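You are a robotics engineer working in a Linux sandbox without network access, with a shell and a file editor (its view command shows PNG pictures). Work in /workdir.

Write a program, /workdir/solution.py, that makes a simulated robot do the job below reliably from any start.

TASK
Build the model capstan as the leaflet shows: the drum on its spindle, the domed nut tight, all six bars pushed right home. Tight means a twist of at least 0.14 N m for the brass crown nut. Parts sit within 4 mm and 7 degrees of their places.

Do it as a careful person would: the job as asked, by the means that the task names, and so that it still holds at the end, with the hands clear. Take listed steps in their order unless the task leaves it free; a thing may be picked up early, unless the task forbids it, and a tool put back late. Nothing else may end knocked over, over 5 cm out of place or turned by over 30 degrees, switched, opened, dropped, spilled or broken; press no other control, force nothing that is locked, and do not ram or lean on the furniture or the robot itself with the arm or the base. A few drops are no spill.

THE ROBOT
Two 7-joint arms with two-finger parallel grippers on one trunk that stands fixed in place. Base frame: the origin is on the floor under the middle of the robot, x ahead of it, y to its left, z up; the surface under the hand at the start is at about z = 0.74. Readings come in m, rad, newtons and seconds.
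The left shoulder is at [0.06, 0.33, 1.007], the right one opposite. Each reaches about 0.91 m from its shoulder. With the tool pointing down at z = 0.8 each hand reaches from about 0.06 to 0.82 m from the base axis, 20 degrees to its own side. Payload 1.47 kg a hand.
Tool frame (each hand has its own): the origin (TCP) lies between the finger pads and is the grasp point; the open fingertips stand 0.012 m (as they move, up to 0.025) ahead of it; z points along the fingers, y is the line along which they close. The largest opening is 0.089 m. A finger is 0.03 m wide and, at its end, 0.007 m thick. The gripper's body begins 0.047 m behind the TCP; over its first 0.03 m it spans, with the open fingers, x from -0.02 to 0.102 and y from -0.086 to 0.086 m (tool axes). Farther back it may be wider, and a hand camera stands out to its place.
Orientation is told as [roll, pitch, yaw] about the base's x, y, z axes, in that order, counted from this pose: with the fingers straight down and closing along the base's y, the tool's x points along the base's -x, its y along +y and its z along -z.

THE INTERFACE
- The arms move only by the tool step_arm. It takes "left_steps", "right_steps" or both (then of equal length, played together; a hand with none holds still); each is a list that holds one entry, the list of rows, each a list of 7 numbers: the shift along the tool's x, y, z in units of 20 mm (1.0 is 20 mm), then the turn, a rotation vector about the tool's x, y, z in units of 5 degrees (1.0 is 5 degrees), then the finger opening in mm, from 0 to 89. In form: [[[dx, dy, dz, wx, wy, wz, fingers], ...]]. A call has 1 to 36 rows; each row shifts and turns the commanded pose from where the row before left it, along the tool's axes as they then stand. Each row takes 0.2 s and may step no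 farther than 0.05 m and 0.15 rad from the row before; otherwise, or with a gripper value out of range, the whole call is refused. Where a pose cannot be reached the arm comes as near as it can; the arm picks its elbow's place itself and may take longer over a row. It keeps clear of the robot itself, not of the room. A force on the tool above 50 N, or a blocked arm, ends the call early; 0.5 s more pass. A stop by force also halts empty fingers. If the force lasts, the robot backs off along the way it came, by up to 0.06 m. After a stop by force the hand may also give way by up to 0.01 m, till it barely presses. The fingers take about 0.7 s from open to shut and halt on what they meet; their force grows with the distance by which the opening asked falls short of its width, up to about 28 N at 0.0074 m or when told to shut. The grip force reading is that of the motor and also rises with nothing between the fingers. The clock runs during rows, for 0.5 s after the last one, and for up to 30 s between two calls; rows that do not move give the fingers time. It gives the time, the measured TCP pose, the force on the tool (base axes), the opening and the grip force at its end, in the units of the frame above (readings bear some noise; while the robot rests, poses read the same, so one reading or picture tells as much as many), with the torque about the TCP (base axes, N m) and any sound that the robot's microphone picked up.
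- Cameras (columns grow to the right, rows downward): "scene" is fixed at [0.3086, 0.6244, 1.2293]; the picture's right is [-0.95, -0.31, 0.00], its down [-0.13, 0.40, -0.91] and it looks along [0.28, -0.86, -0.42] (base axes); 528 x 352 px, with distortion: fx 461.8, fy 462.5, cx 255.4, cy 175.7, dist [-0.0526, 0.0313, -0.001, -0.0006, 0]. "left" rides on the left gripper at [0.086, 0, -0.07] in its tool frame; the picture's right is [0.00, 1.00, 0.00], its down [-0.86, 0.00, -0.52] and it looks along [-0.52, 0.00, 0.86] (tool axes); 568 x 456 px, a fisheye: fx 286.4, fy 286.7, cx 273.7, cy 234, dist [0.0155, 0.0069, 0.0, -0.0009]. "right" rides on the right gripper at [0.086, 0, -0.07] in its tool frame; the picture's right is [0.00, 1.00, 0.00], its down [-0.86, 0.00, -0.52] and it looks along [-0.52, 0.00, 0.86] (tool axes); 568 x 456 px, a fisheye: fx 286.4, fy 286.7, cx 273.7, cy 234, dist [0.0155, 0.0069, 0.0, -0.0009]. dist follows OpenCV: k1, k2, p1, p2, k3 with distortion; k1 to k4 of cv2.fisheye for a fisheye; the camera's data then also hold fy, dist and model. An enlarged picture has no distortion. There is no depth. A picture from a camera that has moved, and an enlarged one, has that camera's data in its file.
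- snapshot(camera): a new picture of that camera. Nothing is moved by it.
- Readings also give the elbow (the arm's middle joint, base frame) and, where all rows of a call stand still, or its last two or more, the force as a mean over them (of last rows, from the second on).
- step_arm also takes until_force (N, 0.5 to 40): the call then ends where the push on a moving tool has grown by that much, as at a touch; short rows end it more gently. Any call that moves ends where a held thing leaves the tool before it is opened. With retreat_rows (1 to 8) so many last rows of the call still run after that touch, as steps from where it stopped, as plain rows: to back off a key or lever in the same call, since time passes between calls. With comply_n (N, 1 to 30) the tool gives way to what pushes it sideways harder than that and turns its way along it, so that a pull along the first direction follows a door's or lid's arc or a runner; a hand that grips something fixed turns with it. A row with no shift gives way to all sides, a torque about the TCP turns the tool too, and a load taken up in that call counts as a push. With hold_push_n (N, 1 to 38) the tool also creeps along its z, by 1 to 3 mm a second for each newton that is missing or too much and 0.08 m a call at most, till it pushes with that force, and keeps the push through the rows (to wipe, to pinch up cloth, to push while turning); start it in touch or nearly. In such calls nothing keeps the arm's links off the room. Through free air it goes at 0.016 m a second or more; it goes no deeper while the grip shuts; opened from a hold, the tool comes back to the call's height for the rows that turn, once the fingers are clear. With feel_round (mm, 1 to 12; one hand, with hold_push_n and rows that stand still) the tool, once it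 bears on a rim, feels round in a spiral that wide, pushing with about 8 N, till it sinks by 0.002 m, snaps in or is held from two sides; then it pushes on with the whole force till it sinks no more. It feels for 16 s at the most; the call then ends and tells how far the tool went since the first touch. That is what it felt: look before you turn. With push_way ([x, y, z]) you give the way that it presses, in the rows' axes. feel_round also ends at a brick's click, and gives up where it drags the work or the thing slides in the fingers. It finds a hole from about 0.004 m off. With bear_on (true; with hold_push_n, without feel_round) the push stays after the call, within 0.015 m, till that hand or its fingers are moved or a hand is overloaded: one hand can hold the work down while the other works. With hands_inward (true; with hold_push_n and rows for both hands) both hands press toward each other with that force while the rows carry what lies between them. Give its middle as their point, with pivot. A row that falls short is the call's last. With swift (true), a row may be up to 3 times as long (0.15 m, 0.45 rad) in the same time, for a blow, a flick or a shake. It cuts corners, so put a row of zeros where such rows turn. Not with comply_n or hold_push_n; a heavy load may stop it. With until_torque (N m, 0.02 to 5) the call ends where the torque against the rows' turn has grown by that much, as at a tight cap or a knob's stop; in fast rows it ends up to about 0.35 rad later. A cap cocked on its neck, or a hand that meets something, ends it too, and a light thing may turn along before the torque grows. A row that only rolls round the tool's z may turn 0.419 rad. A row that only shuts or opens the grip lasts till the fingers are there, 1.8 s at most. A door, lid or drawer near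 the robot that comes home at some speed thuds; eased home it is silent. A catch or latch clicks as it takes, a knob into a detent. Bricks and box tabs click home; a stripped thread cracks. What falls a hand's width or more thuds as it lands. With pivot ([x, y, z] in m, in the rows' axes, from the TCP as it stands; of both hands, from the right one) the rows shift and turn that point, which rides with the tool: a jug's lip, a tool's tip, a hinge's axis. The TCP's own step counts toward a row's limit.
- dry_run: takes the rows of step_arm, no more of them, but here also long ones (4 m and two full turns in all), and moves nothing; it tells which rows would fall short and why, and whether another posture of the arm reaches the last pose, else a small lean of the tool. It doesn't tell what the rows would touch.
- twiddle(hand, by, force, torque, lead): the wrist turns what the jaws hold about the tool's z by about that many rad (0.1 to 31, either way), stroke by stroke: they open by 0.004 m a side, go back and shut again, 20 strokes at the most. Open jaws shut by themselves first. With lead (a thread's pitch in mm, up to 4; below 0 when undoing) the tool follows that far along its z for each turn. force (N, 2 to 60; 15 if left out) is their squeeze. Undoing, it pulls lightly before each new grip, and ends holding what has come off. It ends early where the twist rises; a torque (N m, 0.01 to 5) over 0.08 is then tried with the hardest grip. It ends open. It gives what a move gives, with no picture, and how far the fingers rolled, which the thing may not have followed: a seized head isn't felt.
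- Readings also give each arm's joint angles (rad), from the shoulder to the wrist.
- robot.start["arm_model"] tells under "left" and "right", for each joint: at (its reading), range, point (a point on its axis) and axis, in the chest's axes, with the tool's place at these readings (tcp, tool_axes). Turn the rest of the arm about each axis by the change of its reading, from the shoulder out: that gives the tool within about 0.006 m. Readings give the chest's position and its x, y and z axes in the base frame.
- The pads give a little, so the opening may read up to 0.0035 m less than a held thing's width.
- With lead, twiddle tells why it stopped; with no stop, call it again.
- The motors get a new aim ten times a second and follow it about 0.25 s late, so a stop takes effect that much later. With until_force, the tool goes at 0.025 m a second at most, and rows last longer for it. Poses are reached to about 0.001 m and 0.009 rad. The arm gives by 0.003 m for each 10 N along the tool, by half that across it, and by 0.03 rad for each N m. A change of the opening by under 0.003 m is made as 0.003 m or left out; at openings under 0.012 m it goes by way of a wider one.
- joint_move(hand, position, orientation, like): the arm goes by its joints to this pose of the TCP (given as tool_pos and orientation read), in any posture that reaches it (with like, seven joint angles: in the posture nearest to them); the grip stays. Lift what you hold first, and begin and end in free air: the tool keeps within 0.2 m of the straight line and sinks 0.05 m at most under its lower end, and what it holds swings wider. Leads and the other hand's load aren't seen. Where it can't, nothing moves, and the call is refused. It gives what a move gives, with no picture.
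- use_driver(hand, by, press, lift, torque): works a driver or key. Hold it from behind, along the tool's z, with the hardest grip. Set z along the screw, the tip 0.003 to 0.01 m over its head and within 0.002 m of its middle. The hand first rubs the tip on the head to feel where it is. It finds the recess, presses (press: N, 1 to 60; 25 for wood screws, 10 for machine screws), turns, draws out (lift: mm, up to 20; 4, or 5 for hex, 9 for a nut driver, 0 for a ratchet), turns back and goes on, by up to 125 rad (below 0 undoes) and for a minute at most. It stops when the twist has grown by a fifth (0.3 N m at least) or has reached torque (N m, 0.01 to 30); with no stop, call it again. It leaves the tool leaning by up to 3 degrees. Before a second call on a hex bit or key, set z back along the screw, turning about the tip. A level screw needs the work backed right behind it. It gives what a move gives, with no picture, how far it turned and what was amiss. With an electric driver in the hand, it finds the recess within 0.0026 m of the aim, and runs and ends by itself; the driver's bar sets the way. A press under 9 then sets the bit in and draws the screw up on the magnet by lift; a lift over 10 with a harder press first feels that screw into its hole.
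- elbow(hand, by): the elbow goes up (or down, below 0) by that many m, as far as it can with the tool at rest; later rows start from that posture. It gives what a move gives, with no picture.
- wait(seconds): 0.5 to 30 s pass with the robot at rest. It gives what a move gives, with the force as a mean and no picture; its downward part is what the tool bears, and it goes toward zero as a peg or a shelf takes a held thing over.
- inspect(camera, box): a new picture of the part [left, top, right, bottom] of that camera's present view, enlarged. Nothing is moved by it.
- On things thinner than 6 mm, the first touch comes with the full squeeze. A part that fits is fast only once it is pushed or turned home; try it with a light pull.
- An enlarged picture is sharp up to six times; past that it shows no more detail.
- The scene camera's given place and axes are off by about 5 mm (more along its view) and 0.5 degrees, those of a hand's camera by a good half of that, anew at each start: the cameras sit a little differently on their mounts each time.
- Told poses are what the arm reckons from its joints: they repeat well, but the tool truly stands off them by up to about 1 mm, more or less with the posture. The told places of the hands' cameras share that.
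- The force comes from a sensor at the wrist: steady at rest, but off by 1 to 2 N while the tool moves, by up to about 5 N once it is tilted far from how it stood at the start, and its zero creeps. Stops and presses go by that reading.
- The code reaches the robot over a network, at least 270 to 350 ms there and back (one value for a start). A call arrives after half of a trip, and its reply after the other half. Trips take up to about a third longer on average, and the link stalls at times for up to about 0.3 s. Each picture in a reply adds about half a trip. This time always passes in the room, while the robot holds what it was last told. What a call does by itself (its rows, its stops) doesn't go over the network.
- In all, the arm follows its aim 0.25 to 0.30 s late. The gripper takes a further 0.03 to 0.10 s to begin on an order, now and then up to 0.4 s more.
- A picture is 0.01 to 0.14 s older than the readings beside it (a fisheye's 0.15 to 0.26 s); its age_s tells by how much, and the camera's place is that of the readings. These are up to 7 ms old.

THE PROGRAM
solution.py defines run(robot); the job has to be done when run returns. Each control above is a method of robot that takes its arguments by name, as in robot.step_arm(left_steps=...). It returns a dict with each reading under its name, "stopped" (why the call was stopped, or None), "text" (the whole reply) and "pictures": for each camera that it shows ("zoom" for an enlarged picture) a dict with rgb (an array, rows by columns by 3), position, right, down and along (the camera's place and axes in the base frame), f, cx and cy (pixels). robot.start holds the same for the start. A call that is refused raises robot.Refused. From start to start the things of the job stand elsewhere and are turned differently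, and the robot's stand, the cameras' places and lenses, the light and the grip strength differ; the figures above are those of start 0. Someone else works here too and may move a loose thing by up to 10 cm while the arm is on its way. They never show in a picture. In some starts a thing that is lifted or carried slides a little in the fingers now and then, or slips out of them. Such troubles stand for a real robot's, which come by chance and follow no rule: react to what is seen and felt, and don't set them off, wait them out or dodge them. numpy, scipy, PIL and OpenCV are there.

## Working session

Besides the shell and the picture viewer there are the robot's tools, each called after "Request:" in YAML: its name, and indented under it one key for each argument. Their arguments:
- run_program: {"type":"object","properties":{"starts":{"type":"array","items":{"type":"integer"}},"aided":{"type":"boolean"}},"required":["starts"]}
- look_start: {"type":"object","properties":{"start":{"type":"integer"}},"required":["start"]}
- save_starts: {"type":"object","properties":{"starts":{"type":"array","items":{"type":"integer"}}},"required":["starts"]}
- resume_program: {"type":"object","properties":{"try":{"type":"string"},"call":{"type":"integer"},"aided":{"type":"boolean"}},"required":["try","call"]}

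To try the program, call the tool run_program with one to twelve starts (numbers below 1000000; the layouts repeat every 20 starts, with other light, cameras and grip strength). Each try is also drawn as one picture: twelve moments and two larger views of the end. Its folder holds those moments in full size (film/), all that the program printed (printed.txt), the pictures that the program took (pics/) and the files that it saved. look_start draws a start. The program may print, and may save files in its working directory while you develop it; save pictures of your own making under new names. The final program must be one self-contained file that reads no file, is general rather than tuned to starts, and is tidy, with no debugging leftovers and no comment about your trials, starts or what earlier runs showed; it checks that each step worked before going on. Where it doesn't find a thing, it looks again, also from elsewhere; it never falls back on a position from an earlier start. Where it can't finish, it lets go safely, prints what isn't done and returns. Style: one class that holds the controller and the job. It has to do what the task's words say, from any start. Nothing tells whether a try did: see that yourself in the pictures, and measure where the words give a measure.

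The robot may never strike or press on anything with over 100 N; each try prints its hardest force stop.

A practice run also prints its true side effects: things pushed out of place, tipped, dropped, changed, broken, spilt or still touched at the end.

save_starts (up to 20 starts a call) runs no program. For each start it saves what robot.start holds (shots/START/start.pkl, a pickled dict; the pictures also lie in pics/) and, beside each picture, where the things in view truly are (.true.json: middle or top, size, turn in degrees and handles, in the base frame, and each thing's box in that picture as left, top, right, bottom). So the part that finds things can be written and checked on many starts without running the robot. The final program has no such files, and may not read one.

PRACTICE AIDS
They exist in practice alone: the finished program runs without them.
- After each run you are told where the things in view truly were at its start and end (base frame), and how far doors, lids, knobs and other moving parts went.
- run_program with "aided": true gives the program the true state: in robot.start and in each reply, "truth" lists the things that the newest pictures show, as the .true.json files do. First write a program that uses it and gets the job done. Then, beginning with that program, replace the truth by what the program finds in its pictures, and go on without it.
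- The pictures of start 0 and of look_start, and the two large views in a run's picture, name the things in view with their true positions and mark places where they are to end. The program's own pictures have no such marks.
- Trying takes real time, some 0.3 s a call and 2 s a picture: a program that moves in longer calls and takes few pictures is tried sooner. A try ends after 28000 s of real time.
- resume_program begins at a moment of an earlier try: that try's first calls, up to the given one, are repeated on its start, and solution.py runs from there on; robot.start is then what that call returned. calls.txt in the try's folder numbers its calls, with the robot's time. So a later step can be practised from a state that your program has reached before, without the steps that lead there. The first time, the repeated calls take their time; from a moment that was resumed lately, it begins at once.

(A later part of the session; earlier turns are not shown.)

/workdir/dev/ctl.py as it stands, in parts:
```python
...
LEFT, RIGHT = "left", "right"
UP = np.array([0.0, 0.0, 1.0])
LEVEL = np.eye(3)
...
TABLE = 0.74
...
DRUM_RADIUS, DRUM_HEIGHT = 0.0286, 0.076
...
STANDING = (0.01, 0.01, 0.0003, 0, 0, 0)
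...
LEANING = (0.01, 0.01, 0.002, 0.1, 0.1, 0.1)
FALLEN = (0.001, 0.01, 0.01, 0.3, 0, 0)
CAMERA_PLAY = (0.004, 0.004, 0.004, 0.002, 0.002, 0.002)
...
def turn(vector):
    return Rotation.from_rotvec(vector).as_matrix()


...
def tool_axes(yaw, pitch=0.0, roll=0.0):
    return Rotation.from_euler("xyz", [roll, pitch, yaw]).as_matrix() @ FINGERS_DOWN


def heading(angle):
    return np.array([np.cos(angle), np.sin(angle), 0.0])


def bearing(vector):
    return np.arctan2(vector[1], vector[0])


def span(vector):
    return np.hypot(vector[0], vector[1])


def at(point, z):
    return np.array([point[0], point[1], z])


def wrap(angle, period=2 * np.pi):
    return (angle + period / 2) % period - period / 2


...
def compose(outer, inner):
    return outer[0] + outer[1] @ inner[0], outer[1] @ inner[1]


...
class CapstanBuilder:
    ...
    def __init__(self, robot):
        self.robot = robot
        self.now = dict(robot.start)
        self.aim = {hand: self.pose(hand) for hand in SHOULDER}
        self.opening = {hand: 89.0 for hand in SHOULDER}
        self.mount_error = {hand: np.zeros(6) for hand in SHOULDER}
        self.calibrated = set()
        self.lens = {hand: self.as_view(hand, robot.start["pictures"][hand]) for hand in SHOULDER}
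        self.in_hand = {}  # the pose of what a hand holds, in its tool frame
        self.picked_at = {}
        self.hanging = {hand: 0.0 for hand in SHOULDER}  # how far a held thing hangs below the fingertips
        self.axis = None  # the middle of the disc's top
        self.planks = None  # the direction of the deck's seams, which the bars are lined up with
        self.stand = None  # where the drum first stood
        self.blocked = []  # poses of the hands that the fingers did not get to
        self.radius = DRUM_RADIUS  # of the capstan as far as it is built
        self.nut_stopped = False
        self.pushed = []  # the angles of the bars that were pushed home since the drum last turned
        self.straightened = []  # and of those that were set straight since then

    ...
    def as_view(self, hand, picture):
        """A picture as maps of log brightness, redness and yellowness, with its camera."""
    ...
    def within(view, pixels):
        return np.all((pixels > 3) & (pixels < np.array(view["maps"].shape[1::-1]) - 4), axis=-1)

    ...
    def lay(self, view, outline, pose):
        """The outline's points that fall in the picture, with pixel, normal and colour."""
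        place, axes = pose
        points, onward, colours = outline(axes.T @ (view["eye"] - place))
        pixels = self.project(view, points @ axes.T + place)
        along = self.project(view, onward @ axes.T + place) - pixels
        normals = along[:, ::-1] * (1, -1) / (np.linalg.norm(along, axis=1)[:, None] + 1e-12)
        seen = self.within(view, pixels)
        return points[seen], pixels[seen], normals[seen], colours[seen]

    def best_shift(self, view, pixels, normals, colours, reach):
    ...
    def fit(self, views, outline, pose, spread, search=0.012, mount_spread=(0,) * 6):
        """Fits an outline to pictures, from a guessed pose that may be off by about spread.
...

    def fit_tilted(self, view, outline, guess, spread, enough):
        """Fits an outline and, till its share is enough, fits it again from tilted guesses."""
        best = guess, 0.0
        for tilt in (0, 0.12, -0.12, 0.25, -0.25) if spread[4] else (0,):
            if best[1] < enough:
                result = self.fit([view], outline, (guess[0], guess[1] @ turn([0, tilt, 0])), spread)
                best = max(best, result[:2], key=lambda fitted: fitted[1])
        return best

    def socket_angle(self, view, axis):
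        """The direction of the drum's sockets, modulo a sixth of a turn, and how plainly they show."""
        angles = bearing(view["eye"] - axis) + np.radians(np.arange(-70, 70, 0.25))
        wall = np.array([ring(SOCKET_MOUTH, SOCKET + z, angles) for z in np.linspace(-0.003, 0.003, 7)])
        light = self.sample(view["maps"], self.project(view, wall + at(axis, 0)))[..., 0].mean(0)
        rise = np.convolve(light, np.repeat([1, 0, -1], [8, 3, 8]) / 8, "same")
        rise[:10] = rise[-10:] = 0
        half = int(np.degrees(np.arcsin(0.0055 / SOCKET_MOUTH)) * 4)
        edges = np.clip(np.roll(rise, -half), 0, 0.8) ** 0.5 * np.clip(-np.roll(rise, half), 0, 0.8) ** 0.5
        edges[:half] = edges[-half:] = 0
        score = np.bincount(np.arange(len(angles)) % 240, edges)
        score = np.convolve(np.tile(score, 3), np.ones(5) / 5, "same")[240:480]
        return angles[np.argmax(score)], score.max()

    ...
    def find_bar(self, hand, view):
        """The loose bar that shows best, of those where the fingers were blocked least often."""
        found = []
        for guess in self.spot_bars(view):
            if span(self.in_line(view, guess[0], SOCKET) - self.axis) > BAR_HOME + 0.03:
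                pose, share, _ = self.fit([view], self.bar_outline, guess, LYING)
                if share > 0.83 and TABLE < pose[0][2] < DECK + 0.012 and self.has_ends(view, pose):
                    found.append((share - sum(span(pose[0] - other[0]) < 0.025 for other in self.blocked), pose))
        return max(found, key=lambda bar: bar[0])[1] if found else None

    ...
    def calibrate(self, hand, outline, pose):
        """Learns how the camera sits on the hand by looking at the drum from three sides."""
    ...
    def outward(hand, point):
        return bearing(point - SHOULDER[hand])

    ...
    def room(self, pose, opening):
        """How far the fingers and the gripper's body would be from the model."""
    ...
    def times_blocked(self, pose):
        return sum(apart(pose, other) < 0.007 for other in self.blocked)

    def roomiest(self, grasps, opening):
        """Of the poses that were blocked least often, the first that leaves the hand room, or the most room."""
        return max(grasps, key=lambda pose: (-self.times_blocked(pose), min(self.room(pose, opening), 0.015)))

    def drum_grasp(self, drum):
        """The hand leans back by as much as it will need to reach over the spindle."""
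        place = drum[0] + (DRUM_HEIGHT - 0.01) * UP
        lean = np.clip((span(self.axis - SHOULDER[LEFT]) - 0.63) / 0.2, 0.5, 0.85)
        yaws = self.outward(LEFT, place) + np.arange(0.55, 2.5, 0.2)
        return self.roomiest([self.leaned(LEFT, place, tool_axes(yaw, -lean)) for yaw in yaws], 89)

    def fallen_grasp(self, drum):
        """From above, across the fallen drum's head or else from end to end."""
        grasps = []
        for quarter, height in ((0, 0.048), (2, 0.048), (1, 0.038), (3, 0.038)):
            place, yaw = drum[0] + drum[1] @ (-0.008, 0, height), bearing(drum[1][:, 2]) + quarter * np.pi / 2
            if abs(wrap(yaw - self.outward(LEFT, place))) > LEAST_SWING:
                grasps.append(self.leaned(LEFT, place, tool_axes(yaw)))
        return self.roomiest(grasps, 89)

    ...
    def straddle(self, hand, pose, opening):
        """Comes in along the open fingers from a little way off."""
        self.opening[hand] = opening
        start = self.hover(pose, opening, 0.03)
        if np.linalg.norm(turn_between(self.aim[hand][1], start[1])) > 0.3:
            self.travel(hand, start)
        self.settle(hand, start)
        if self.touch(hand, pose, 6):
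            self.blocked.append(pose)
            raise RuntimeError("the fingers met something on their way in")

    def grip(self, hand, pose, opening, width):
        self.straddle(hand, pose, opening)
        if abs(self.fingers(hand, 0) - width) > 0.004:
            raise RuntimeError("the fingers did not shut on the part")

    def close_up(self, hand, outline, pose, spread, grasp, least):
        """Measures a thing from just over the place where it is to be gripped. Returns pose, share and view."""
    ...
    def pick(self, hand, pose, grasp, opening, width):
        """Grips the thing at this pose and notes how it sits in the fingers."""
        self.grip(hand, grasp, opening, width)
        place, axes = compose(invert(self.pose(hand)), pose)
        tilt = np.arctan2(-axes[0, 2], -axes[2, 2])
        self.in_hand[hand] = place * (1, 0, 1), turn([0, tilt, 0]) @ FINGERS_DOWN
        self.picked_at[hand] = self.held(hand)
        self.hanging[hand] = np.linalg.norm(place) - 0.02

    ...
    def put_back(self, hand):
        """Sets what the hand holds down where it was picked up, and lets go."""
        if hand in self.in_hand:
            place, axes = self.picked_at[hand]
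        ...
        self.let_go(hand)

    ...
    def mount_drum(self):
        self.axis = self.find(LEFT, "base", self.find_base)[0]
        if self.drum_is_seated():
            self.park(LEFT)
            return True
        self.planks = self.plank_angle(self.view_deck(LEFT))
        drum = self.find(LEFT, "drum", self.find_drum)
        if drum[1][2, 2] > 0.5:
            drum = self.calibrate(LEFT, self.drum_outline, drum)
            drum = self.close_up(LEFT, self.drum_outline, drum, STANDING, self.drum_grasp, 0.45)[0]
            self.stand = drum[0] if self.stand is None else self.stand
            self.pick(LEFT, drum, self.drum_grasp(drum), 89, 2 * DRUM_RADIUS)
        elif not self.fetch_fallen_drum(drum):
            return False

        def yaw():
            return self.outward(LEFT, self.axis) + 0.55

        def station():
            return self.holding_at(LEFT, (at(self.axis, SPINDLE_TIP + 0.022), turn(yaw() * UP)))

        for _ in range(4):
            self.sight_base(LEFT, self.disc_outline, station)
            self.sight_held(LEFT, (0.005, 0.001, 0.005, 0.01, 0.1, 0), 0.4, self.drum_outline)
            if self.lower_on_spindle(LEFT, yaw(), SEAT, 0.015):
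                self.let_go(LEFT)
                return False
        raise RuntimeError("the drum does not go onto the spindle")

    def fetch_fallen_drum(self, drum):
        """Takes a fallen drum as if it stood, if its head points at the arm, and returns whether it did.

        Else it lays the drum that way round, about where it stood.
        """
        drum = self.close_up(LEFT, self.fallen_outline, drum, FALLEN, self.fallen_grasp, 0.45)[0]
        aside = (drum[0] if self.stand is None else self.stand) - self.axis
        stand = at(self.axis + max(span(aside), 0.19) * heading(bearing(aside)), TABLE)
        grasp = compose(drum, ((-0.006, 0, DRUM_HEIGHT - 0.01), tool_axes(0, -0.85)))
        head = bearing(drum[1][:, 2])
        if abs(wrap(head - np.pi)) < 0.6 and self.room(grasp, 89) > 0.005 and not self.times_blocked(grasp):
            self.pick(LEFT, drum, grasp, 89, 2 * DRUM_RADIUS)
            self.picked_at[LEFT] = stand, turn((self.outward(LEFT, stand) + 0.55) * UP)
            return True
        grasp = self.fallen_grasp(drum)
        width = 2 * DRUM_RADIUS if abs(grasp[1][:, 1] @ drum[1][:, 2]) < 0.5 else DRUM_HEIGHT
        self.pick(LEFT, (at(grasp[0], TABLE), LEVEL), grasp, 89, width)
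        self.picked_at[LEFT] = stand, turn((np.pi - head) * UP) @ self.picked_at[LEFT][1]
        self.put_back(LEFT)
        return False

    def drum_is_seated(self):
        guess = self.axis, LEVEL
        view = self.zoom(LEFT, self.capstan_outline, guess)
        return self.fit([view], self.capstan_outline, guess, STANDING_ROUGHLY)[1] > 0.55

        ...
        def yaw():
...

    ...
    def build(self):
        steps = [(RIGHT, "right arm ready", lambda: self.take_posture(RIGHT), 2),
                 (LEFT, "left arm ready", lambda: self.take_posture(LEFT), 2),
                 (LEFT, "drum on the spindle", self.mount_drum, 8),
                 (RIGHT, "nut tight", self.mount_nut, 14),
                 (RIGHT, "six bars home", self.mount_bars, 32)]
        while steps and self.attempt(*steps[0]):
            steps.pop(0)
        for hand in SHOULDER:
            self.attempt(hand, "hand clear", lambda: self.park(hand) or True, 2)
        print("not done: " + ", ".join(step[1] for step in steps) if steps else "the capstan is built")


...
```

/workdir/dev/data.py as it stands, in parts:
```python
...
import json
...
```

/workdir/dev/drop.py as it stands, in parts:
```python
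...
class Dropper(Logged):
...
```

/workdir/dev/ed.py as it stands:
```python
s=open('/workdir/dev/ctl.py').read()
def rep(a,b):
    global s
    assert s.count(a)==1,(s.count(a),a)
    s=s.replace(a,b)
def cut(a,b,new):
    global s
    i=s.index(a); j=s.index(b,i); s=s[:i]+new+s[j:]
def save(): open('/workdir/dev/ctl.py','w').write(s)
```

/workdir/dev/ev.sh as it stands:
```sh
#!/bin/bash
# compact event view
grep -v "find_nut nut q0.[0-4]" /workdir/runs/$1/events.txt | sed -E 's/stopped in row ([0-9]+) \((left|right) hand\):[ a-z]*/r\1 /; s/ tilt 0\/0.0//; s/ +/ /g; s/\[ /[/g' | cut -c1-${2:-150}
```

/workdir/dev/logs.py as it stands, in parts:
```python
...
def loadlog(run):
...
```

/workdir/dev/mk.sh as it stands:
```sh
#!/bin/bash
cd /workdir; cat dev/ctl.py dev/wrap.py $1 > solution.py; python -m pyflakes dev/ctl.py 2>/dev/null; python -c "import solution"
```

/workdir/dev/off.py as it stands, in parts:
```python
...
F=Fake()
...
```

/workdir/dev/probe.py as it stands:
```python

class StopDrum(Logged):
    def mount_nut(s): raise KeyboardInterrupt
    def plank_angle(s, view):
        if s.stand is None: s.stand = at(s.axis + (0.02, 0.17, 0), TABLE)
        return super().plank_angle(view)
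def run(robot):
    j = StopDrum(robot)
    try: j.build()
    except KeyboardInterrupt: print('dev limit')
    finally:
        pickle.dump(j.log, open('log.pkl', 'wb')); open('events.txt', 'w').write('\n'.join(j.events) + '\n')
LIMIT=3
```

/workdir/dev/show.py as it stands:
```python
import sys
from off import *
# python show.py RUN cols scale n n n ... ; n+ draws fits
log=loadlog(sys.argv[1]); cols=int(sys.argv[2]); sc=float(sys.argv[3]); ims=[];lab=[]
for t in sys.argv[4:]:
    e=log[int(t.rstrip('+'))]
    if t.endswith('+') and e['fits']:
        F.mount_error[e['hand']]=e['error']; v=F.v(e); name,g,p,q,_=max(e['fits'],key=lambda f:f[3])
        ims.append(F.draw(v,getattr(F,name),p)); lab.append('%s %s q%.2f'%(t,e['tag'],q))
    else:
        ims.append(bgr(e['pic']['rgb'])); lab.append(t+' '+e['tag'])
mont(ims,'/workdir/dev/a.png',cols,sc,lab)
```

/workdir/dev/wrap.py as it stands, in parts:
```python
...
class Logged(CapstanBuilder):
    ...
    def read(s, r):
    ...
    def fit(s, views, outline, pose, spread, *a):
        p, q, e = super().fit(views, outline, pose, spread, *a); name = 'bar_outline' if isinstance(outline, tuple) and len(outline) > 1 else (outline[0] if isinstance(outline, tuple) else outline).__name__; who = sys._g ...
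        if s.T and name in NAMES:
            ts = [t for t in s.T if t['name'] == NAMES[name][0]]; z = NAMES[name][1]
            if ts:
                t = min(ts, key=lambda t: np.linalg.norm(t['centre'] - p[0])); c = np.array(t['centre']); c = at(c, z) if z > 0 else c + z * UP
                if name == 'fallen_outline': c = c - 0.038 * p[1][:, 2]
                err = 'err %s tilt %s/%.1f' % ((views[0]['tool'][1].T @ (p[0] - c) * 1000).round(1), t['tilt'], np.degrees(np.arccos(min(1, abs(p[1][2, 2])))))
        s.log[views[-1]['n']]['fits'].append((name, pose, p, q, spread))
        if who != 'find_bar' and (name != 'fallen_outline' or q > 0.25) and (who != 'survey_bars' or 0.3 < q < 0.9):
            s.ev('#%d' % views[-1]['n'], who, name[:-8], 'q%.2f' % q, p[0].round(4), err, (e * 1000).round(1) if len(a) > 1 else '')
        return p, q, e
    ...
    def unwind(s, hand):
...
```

View /workdir/dev/a.png

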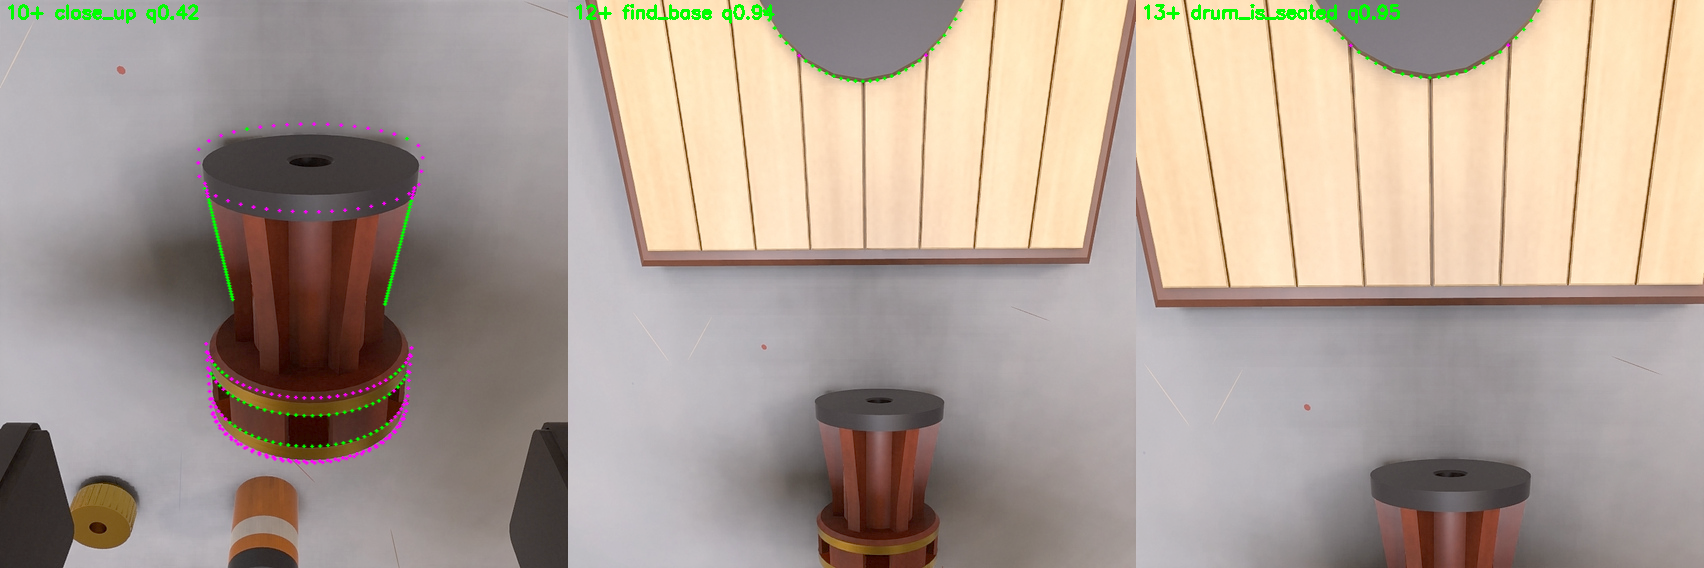

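```bash
cd /workdir/dev; cat > v1.py <<'E'
from off import *
import glob,os
res={}
for run in sorted(glob.glob('../runs/033_*')+glob.glob('../runs/025_*')+glob.glob('../runs/04[01]_*')):
    for e in loadlog(os.path.basename(run)):
        fits=[f for f in e['fits'] if f[3]>0.15]
        if not fits: continue
        F.mount_error[e['hand']]=e['error']; p=e['pic']; F._p=e['pose']
        v=F.as_view(e['hand'],{**p,'rgb':p['rgb'][:8,:8]}); v['maps']=p['rgb']
        name,g,pose,q,_=max(fits,key=lambda f:f[3]); o=getattr(F,name)
        n=len(o(pose[1].T@(v['eye']-pose[0]))[0]); res.setdefault((e['tag'],name),[]).append(len(F.lay(v,o,pose)[0])/n)
for k,r in res.items(): print(k,len(r),np.sort(r)[:5].round(2))
E
python v1.py
```

```text
('find_base', 'disc_outline') 28 [1. 1. 1. 1. 1.]
('drum_is_seated', 'capstan_outline') 48 [1. 1. 1. 1. 1.]
('find_drum', 'drum_outline') 25 [1. 1. 1. 1. 1.]
('calibrate', 'drum_outline') 19 [1. 1. 1. 1. 1.]
('close_up', 'drum_outline') 20 [1. 1. 1. 1. 1.]
('sight_base', 'disc_outline') 20 [0.6 0.9 1.  1.  1. ]
('sight_held', 'drum_outline') 20 [1. 1. 1. 1. 1.]
('find_base', 'capstan_outline') 20 [1. 1. 1. 1. 1.]
('sight_base', 'capstan_outline') 231 [1. 1. 1. 1. 1.]
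('calibrate', 'capstan_outline') 18 [1. 1. 1. 1. 1.]
('find_nut', 'nut_outline') 20 [1. 1. 1. 1. 1.]
('close_up', 'nut_outline') 20 [1. 1. 1. 1. 1.]
('sight_held', 'nut_outline') 18 [1. 1. 1. 1. 1.]
('nut_height', 'dome_outline') 72 [1. 1. 1. 1. 1.]
('sight_base', 'top_outline') 204 [1. 1. 1. 1. 1.]
('findW', 'bar_outline') 212 [0.48 0.49 0.49 0.49 0.53]
('close_up', 'bar_outline') 131 [1. 1. 1. 1. 1.]
('sight_held', 'bar_outline') 97 [1. 1. 1. 1. 1.]
('survey_bars', 'bar_end_outline') 190 [1. 1. 1. 1. 1.]
('findW', 'fallen_outline') 5 [1. 1. 1. 1. 1.]
('close_up', 'fallen_outline') 4 [1. 1. 1. 1.]
```

```bash
cd /workdir/dev; python - <<'E'
from ed import *
rep("""        \"\"\"The outline's points that fall in the picture, with pixel, normal and colour.\"\"\"""","""        \"\"\"The outline's points in the picture, with pixel, normal and colour; none if most are outside.\"\"\"""")
rep("""        seen = self.within(view, pixels)
        return points[seen]""","""        seen = self.within(view, pixels)
        seen &= seen.mean() > 0.5
        return points[seen]""")
rep("FALLEN = (0.001,","FALLEN = (0.003,")
cut("        if drum[1][2, 2] > 0.5:","        def yaw():","""        if drum[1][2, 2] < 0.5:
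            self.right_drum(drum)
            return False
        drum = self.calibrate(LEFT, self.drum_outline, drum)
        drum = self.close_up(LEFT, self.drum_outline, drum, STANDING, self.drum_grasp, 0.45)[0]
        self.stand = drum[0] if self.stand is None else self.stand
        self.pick(LEFT, drum, self.drum_grasp(drum), 89, 2 * DRUM_RADIUS)

""")
cut("    def fetch_fallen_drum(self","    def drum_is_seated","""    def right_drum(self, drum):
        \"\"\"Stands a fallen drum up about where it stood; unless its head points at the robot, first lays it so.\"\"\"
        drum = self.close_up(LEFT, self.fallen_outline, drum, FALLEN, self.fallen_grasp, 0.4)[0]
        aside = (drum[0] if self.stand is None else self.stand) - self.axis
        stand = at(self.axis + max(span(aside), 0.19) * heading(bearing(aside)), TABLE)
        grasp = compose(drum, ((-0.006, 0, DRUM_HEIGHT - 0.01), tool_axes(0, -0.85)))
        sweep = wrap(np.pi - bearing(drum[1][:, 2]))
        if abs(sweep) < 0.6 and self.room(grasp, 89) > 0.005 and not self.times_blocked(grasp):
            self.pick(LEFT, drum, grasp, 89, 2 * DRUM_RADIUS)
            self.picked_at[LEFT] = stand, turn((self.outward(LEFT, stand) + 0.55) * UP)
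        else:
            grasp = self.fallen_grasp(drum)
            width = 2 * DRUM_RADIUS if abs(grasp[1][:, 1] @ drum[1][:, 2]) < 0.5 else DRUM_HEIGHT
            self.pick(LEFT, (at(grasp[0], TABLE), LEVEL), grasp, 89, width)
            self.picked_at[LEFT] = stand, turn(sweep * UP) @ self.picked_at[LEFT][1]
        self.put_back(LEFT)
        self.unwind(LEFT)

""")
rep("self.mount_drum, 8)","self.mount_drum, 12)")
save()
s=open('wrap.py').read()
s=s.replace("(name != 'fallen_outline' or q > 0.25)","(name != 'fallen_outline' or q > 0.5 or who != 'find_drum')")
s=s.replace("who = sys._getframe(1).f_code.co_name;","who = sys._getframe(1).f_code.co_name; who = sys._getframe(2).f_code.co_name if who == 'fit_tilted' else who;")
open('wrap.py','w').write(s)
E
./mk.sh dev/probe.py
```

```text
(no output)
```

Request:
resume_program:
  try: "031_start5"
  call: 24
  aided: true

```text
start 5: the program ran to its end; ended at 209 s after 82 calls; force stops 0; side effects: none; picture: runs/043_start5/film.png
truly, at the start (base frame, m): planked capstan base middle [0.456, 0.025, 0.798], turned 92.0 degrees; capstan drum middle [0.444, 0.178, 0.778], turned -67.0 degrees; capstan bar middle [0.388, -0.189, 0.757], turned -87.0 degrees; capstan bar middle [0.43, -0.188, 0.757], turned -92.0 degrees; capstan bar middle [0.472, -0.187, 0.757], turned -88.0 degrees; capstan bar middle [0.514, -0.186, 0.757], turned -86.0 degrees; capstan bar middle [0.556, -0.185, 0.757], turned -91.0 degrees; capstan bar middle [0.598, -0.184, 0.757], turned -89.0 degrees; brass crown nut middle [0.295, -0.192, 0.748], turned 12.0 degrees; orange funnel middle [0.458, 0.31, 0.761], turned -90.0 degrees; brass thumb nut middle [0.523, 0.31, 0.748], turned 90.0 degrees;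 bar rest middle [0.493, -0.186, 0.746], turned -89.0 degrees; capstan leaflet middle [0.786, 0.058, 0.873], turned -91.0 degrees; brass thumb nut middle [0.585, 0.31, 0.748], turned 90.0 degrees; ballast bar middle [0.453, 0.385, 0.748], turned -93.0 degrees; ballast bar middle [0.503, 0.385, 0.748], turned -87.0 degrees
truly, at the end (base frame, m): planked capstan base middle [0.456, 0.025, 0.798], turned 92.0 degrees; capstan drum middle [0.456, 0.025, 0.807], turned 139.0 degrees; capstan bar middle [0.388, -0.189, 0.757], turned -87.0 degrees; capstan bar middle [0.43, -0.188, 0.757], turned -92.0 degrees; capstan bar middle [0.472, -0.187, 0.757], turned -88.0 degrees; capstan bar middle [0.514, -0.186, 0.757], turned -86.0 degrees; capstan bar middle [0.556, -0.185, 0.757], turned -91.0 degrees; capstan bar middle [0.598, -0.184, 0.757], turned -89.0 degrees; brass crown nut middle [0.295, -0.192, 0.748], turned 12.0 degrees; towing winch middle [0.391, 0.385, 0.753], turned -96.0 degrees; orange funnel middle [0.458, 0.31, 0.761], turned -90.0 degrees; ballast bar middle [0.453, 0.385, 0.748], turned -93.0 degrees; bar rest middle [0.493, -0.186, 0.746], turned -89.0 degrees; ballast bar middle [0.503, 0.385, 0.748], turned -87.0 degrees; brass thumb nut middle [0.523, 0.31, 0.748], turned 90.0 degrees; blue rudder servo middle [0.558, 0.385, 0.754], turned -80.0 degrees
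dev limit
```

Request:
resume_program:
  try: "031_start2"
  call: 23
  aided: true

```text
start 2: the program ran to its end; ended at 233 s after 85 calls; force stops 0; side effects: none; picture: runs/044_start2/film.png
truly, at the start (base frame, m): planked capstan base middle [0.64, -0.025, 0.798], turned -141.0 degrees; capstan drum middle [0.672, 0.155, 0.778], turned -60.0 degrees; capstan bar middle [0.52, -0.299, 0.757], turned -73.0 degrees; capstan bar middle [0.561, -0.288, 0.757], turned -78.0 degrees; capstan bar middle [0.601, -0.277, 0.757], turned -74.0 degrees; capstan bar middle [0.642, -0.265, 0.757], turned -72.0 degrees; capstan bar middle [0.682, -0.254, 0.757], turned -77.0 degrees; capstan bar middle [0.723, -0.243, 0.757], turned -75.0 degrees; brass crown nut middle [0.474, 0.059, 0.748], turned 148.0 degrees; bar rest middle [0.621, -0.271, 0.746], turned -75.0 degrees; orange funnel middle [0.558, 0.31, 0.761], turned -90.0 degrees; brass thumb nut middle [0.623, 0.31, 0.748], turned 90.0 degrees; safety goggles middle [0.2, -0.65, 0.987], turned 180.0 degrees; towing winch middle [0.491, 0.385, 0.753], turned -96.0 degrees; ballast bar middle [0.553, 0.385, 0.748], turned -93.0 degrees; brass thumb nut middle [0.685, 0.31, 0.748], turned 90.0 degrees
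truly, at the end (base frame, m): planked capstan base middle [0.638, -0.024, 0.798], turned -141.0 degrees; capstan drum middle [0.639, -0.024, 0.807], turned -69.0 degrees; capstan bar middle [0.52, -0.299, 0.757], turned -73.0 degrees; capstan bar middle [0.561, -0.288, 0.757], turned -78.0 degrees; capstan bar middle [0.601, -0.277, 0.757], turned -74.0 degrees; capstan bar middle [0.642, -0.265, 0.757], turned -72.0 degrees; capstan bar middle [0.682, -0.254, 0.757], turned -77.0 degrees; capstan bar middle [0.723, -0.243, 0.757], turned -75.0 degrees; brass crown nut middle [0.474, 0.059, 0.748], turned 148.0 degrees; bar rest middle [0.621, -0.271, 0.746], turned -75.0 degrees; towing winch middle [0.491, 0.385, 0.753], turned -96.0 degrees; orange funnel middle [0.558, 0.31, 0.761], turned -90.0 degrees; ballast bar middle [0.553, 0.385, 0.748], turned -93.0 degrees; ballast bar middle [0.603, 0.385, 0.748], turned -87.0 degrees; brass thumb nut middle [0.623, 0.31, 0.748], turned 90.0 degrees; blue rudder servo middle [0.658, 0.385, 0.754], turned -80.0 degrees
dev limit
```

Request:
resume_program:
  try: "031_start4"
  call: 76
  aided: true

```text
start 4: the program ran to its end; ended at 260 s after 73 calls; force stops 0; side effects: none; picture: runs/045_start4/film.png
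truly, at the start (base frame, m): planked capstan base middle [0.645, -0.122, 0.798], turned 80.0 degrees; capstan drum middle [0.661, 0.088, 0.778], turned -113.0 degrees; capstan bar middle [0.453, -0.395, 0.757], turned -62.0 degrees; capstan bar middle [0.491, -0.377, 0.757], turned -67.0 degrees; capstan bar middle [0.529, -0.359, 0.757], turned -63.0 degrees; capstan bar middle [0.567, -0.341, 0.757], turned -61.0 degrees; capstan bar middle [0.604, -0.322, 0.757], turned -66.0 degrees; capstan bar middle [0.642, -0.304, 0.757], turned -64.0 degrees; brass crown nut middle [0.435, -0.154, 0.748], turned 35.0 degrees; bar rest middle [0.548, -0.35, 0.746], turned -64.0 degrees; safety goggles middle [0.2, -0.75, 0.987], turned -180.0 degrees; orange funnel middle [0.558, 0.21, 0.761], turned -90.0 degrees
truly, at the end (base frame, m): planked capstan base middle [0.645, -0.122, 0.798], turned 80.0 degrees; capstan drum middle [0.646, 0.222, 0.768], turned 11.0 degrees; capstan bar middle [0.453, -0.395, 0.757], turned -62.0 degrees; capstan bar middle [0.491, -0.377, 0.757], turned -67.0 degrees; capstan bar middle [0.529, -0.359, 0.757], turned -63.0 degrees; capstan bar middle [0.567, -0.341, 0.757], turned -61.0 degrees; capstan bar middle [0.604, -0.322, 0.757], turned -66.0 degrees; capstan bar middle [0.642, -0.304, 0.757], turned -64.0 degrees; brass crown nut middle [0.435, -0.154, 0.748], turned 35.0 degrees; brass thumb nut middle [0.625, 0.215, 0.748], turned 95.0 degrees; brass thumb nut middle [0.687, 0.208, 0.748], turned 86.0 degrees; orange funnel middle [0.558, 0.21, 0.761], turned -90.0 degrees; blue rudder servo middle [0.658, 0.285, 0.754], turned -80.0 degrees; ballast bar middle [0.603, 0.285, 0.748], turned -87.0 degrees; ballast bar middle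 [0.553, 0.285, 0.748], turned -93.0 degrees; towing winch middle [0.491, 0.285, 0.753], turned -96.0 degrees
drum on the spindle: the part slipped out of the fingers
drum on the spindle: the left hand did not get where it was sent
letting go: the left hand did not get where it was sent
drum on the spindle: the left hand did not get where it was sent
letting go: the left hand did not get where it was sent
dev limit
```

```bash
cd /workdir/dev; for r in 043_start5 044_start2 045_start4; do echo == $r; ./ev.sh $r 300 | grep -v "find_base\|is_seated\|find_drum drum q0.[012]\|fallen q0.[23]"; done
```

```text
== 043_start5
 48.7 #6 find_drum fallen q0.56 [0.4465 0.1534 0.7656] err [-6.9 -6.7 1.1] tilt 88/88.1 
 48.7 #6 find_drum fallen q0.86 [0.4515 0.1562 0.7609] err [-5.1 -2.9 5.7] tilt 88/88.0 
 60.0 #10 close_up fallen q0.66 [0.4472 0.1643 0.7599] err [-6.2 -1.4 6.7] tilt 88/88.0 
 60.0 straddle [0.446 0.212 0.77 ] swing 1.89 room 51.6
 79.6 > touch r3 [0.4845, 0.2142, 0.7978] [-0.1, -0.1, 0.2]
 84.3 #15 find_drum fallen q0.93 [0.5187 0.2037 0.7593] err [-5.7 -1.6 7.4] tilt 88/88.0 
 91.4 #17 close_up fallen q0.78 [0.5185 0.2038 0.7596] err [-6. -0.8 7. ] tilt 88/88.0 
 91.4 straddle [0.454 0.216 0.768] swing 3.23 room 27.5
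 119.9 > touch r8 [0.4804, 0.2108, 0.8131] [-0.8, 0.1, -0.7]
 131.7 UNWOUND left [1.208, -0.379, -0.719, 2.721, -1.663, 0.759, -1.051]
 131.7 #23 find_drum drum q0.82 [0.4854 0.21 0.7322] err [-6.1 -2.2 7.8] 
 147.2 #26 calibrate drum q0.71 [0.479 0.2103 0.74 ] err [0.2 -0.7 0. ] [6.4 1. -8. -0.3 -0.4 -0. ]
 153.8 #27 close_up drum q0.76 [0.4795 0.21 0.74 ] err [-0.1 -1. 0.1] 
 153.8 straddle [0.479 0.21 0.806] swing 0.55 room 31.9
 168.8 #28 sight_base disc q0.95 [0.4564 0.0244 0.7692] err [-0.5 -0.6 0.1] 
 168.8 #29 sight_held drum q0.54 [0.4613 0.0248 0.8784] err [-0.5 -0.1 -0.2] tilt 0/0.5 
 168.8 #29 sight_held drum q0.59 [0.462 0.0248 0.8763] err [-0.1 -0.1 2. ] tilt 0/3.6 
 168.8 held [32.1 -0.1 59.3] slid [0.8 -0.1 1.6] [-0. 3.7 0. ]
 179.1 > touch r14 [0.4524, 0.0251, 0.8969] [0.9, -1.0, -4.1]
 180.6 > touch r3 [0.4525, 0.0251, 0.8967] [0.6, -0.5, -1.8]
 186.0 > lower_on_spindle the left tool went since the first touch: [0.002, 0.0003, -0.0089] / r5 , or is held from two sides; the commanded pose is now th [0.4542, 0.025, 0.8872] [1.5, -1.1, -0.4]
 188.1 > touch r6 [0.4548, 0.0253, 0.8777] [1.9, -0.7, -2.2]
 189.6 > touch r3 [0.455, 0.0247, 0.8764] [0.6, 0.3, -1.8]
 195.6 > lower_on_spindle the left tool went since the first touch: [0.0013, -0.0006, -0.0411] / r5 , or is held from two sides; the commanded pose is now th [0.4563, 0.0244, 0.8348] [0.1, -0.1, -0.3]
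 197.0 > touch r3 [0.4561, 0.0245, 0.8348] [-0.1, 0.0, -0.2]
== 044_start2
 54.1 #6 find_drum fallen q0.67 [0.7066 0.2306 0.7665] err [0.8 0.6 0.2] tilt 88/88.0 
 72.6 #10 close_up fallen q0.69 [0.71 0.2296 0.7662] err [1.4 2. 0.5] tilt 88/88.0 
 72.6 straddle [0.677 0.196 0.776] swing 4.15 room 57.9
 93.2 > touch r9 [0.6613, 0.1649, 0.7764] [0.5, 0.2, -0.1]
 98.3 #15 find_drum fallen q0.74 [0.7098 0.1617 0.7665] err [1.8 1.1 0.2] tilt 88/88.1 
 108.9 #17 close_up fallen q0.63 [0.7092 0.1632 0.765 ] err [-0.2 1.2 1.7] tilt 88/88.1 
 108.9 straddle [0.643 0.163 0.773] swing 3.42 room 10.3
 143.0 > touch r9 [0.6562, 0.1599, 0.8059] [0.3, 0.2, -0.1]
 147.9 #23 find_drum drum q0.75 [0.6592 0.1627 0.7378] err [0.6 1.3 2.6] 
 164.3 #26 calibrate drum q0.67 [0.6586 0.1608 0.74 ] err [-0.5 -0.4 -0. ] [-1.7 -1.7 -1.6 -0.1 1.3 0.1]
 171.2 #27 close_up drum q0.75 [0.6594 0.1609 0.74 ] err [-1.2 -0.4 0.6] 
 171.2 straddle [0.659 0.161 0.806] swing 0.55 room 33.9
 188.2 #28 sight_base disc q0.95 [0.6405 -0.0254 0.769 ] err [-0.5 -0.4 0.2] 
 188.2 #29 sight_held drum q0.55 [0.6417 -0.0246 0.8774] err [-0.8 -0.6 -0. ] tilt 0/0.5 
 188.2 #29 sight_held drum q0.60 [0.6424 -0.0246 0.8756] err [-0.5 -0.6 1.9] tilt 0/3.3 
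 188.2 held [31.7 -0.1 60. ] slid [0.5 -0.1 1.9] [0.1 3.5 -0. ]
 199.3 > touch r15 [0.6362, -0.0254, 0.8969] [1.1, -1.0, -0.7]
 200.9 > touch r4 [0.6363, -0.0254, 0.8966] [1.1, -1.0, -0.7]
 208.7 > lower_on_spindle the left tool went since the first touch: [0.0005, 0.0007, -0.0073] / r5 , or is held from two sides; the commanded pose is now th [0.6367, -0.0244, 0.8893] [0.4, -0.5, 0.2]
 211.1 > touch r7 [0.6378, -0.0243, 0.8751] [1.9, -1.0, -3.0]
 212.8 > touch r3 [0.6377, -0.0244, 0.8763] [0.7, 0.7, -1.1]
 218.3 > lower_on_spindle the left tool went since the first touch: [0.0016, 0.0, -0.0403] / r5 , or is held from two sides; the commanded pose is now th [0.6389, -0.0245, 0.8352] [0.1, 0.3, 0.4]
 219.9 > touch r3 [0.6389, -0.0245, 0.8351] [-0.1, 0.4, 0.4]
== 045_start4
 135.5 #10 find_drum fallen q0.70 [0.6657 0.0387 0.7637] err [-1.1 -3.4 3. ] tilt 88/87.9 
 142.1 #14 close_up fallen q0.71 [0.6688 0.039 0.7637] err [-4.7 -2.9 3.3] tilt 88/87.9 
 142.1 straddle [0.716 0.038 0.773] swing 0.39 room 23.3
 158.9 > go heard: thud / r33 ; the commanded pose is now the measured one [0.6871, 0.0541, 0.914] [0.2, 0.0, 0.2]
 158.9 PROBLEM the part slipped out of the fingers ['mount_drum', 'right_drum', 'put_back', 'travel', 'go', 'follow'] [0.6871, 0.0541, 0.914] [-0.025, -0.058, 2.026] [0.579, 0.948, -0.342, 0.803, 0.22, 1.449, -0.775] 
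 172.9 #22 find_drum fallen q0.66 [0.6226 0.2521 0.7662] err [3.1 -7.4 0.4] tilt 88/88.0 
 189.6 #26 close_up fallen q0.62 [0.6226 0.2542 0.7626] err [-4.7 -3. 4.1] tilt 88/88.0 
 189.6 straddle [0.642 0.211 0.772] swing 5.33 room 170.7
 200.9 PROBLEM the left hand did not get where it was sent ['mount_drum', 'right_drum', 'pick', 'grip', 'fingers', 'follow'] [0.6444, 0.2105, 0.7773] [0.004, -0.002, -1.15] [0.564, 0.709, -0.433, 1.676, 0.375, 0.838, 1.96] 
 223.3 UNWOUND left [0.6, 0.501, -0.504, 1.555, 0.257, 1.15, 2.033]
 223.3 #31 find_drum fallen q0.68 [0.6319 0.2512 0.7668] err [3. -8. -0.1] tilt 88/88.0 
 242.2 #35 close_up fallen q0.68 [0.6319 0.2544 0.7629] err [-4.8 -2.3 3.8] tilt 88/88.0 
 242.2 straddle [0.645 0.208 0.773] swing 5.19 room 202.4
 252.8 PROBLEM the left hand did not get where it was sent ['mount_drum', 'right_drum', 'pick', 'grip', 'fingers', 'follow'] [0.6463, 0.2079, 0.7777] [0.0, -0.004, -1.299] [0.489, 0.696, -0.34, 1.663, 0.298, 0.831, 1.862] 
```

```bash
cd /workdir/dev; ls ../runs/045_start4/film; python show.py 045_start4 3 1 14+ 15 26+; grep -n "" ../runs/045_start4/calls.txt | sed -n 92,110p
```

```text
00_121s.png
01_127s.png
02_135s.png
03_145s.png
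04_159s.png
05_173s.png
06_195s.png
07_206s.png
08_222s.png
09_237s.png
10_251s.png
11_260s.png
92:92 137.1 s inspect
93:93 137.6 s inspect
94:94 142.1 s step_arm
95:95 142.4 s inspect
96:96 144.6 s step_arm
97:97 145.8 s step_arm
98:98 147.2 s step_arm
99:99 149.7 s step_arm
100:100 151.6 s step_arm
101:101 158.9 s step_arm
102:102 160.6 s step_arm
103:103 160.9 s snapshot
104:104 161.6 s inspect
105:105 162.1 s inspect
106:106 162.7 s inspect
107:107 163.2 s snapshot
108:108 163.8 s inspect
109:109 164.4 s inspect
110:110 172.9 s step_arm
```

View /workdir/dev/a.png

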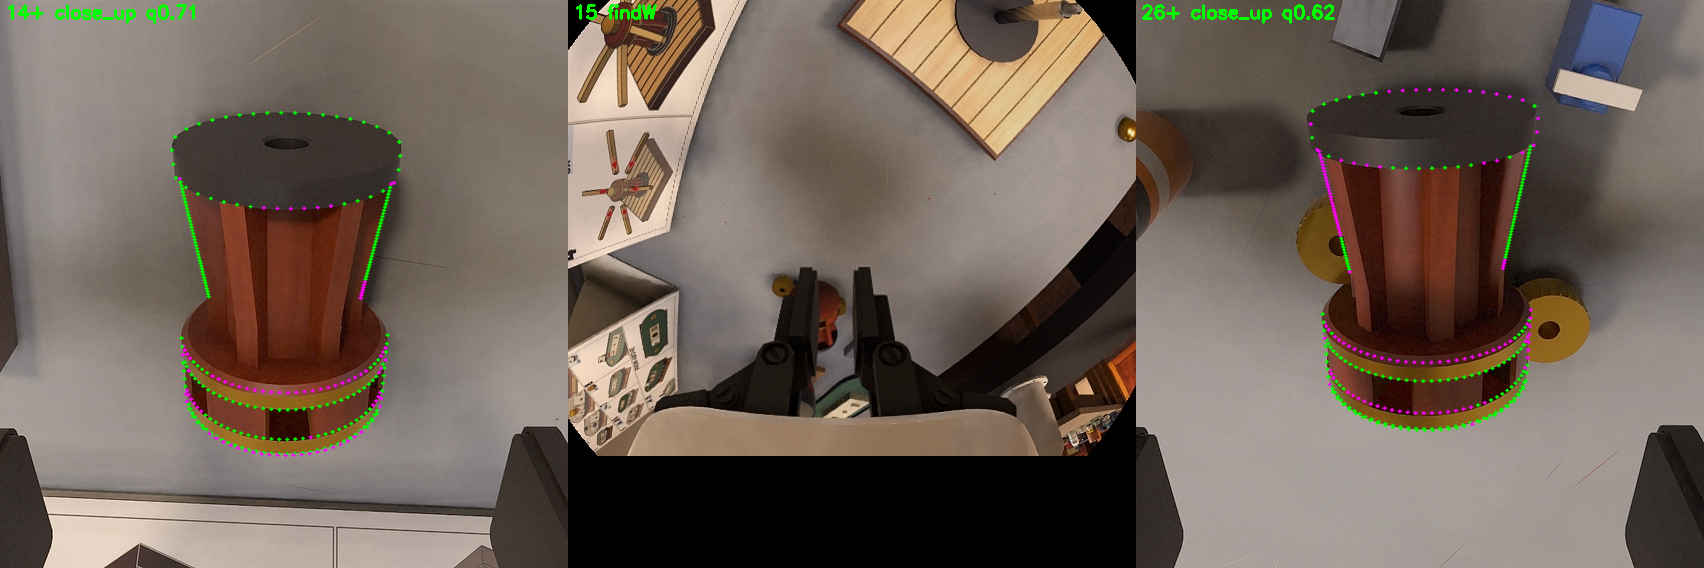

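```bash
cd /workdir/dev; python - <<'E'
from ed import *
cut("    def fit_tilted(self","    def socket_angle","""    def fit_tilted(self, view, outline, guess, spread, enough):
        \"\"\"Fits an outline; till its share is enough, it also tries tilted guesses, which must do clearly better.\"\"\"
        pose, share, _ = self.fit([view], outline, guess, spread)
        for tilt in (0.12, -0.12, 0.25, -0.25):
            if share < enough and spread[4]:
                other, better, _ = self.fit([view], outline, (guess[0], guess[1] @ turn([0, tilt, 0])), spread)
                if better > share + 0.1:
                    pose, share = other, better
        return pose, share

""")
rep("""        self.blocked = []  # poses of the hands that the fingers did not get to
""","""        self.failed = []  # the poses of the hands at picks that failed
""")
rep("""            self.blocked.append(pose)
""","")
rep("""        self.grip(hand, grasp, opening, width)
        place, axes = compose""","""        self.failed.append(grasp)
        self.grip(hand, grasp, opening, width)
        self.failed.pop()
        place, axes = compose""")
rep("of those where the fingers were blocked least often","of those where picks failed least often")
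rep("Of the poses that were blocked least often","Of the poses that failed least often")
import ed
ed.s=ed.s.replace("self.blocked","self.failed").replace("times_blocked","times_failed")
rep("((0, 0.048), (2, 0.048), (1, 0.038), (3, 0.038))","((0, 0.058), (2, 0.058), (1, 0.038), (3, 0.038))")
rep("(-0.008, 0, height)","(-0.01, 0, height)")
save()
E
cat drop.py > probe.py; cat >> probe.py <<'E'
DROPS={'capstan drum':2}; SKIP={}; WHERE=(0.3,0.93); STOP=False; SEED=1; LIMIT=7
def stop(s): raise KeyboardInterrupt
Dropper.mount_nut = stop
E
./mk.sh dev/probe.py
```

```text
(no output)
```

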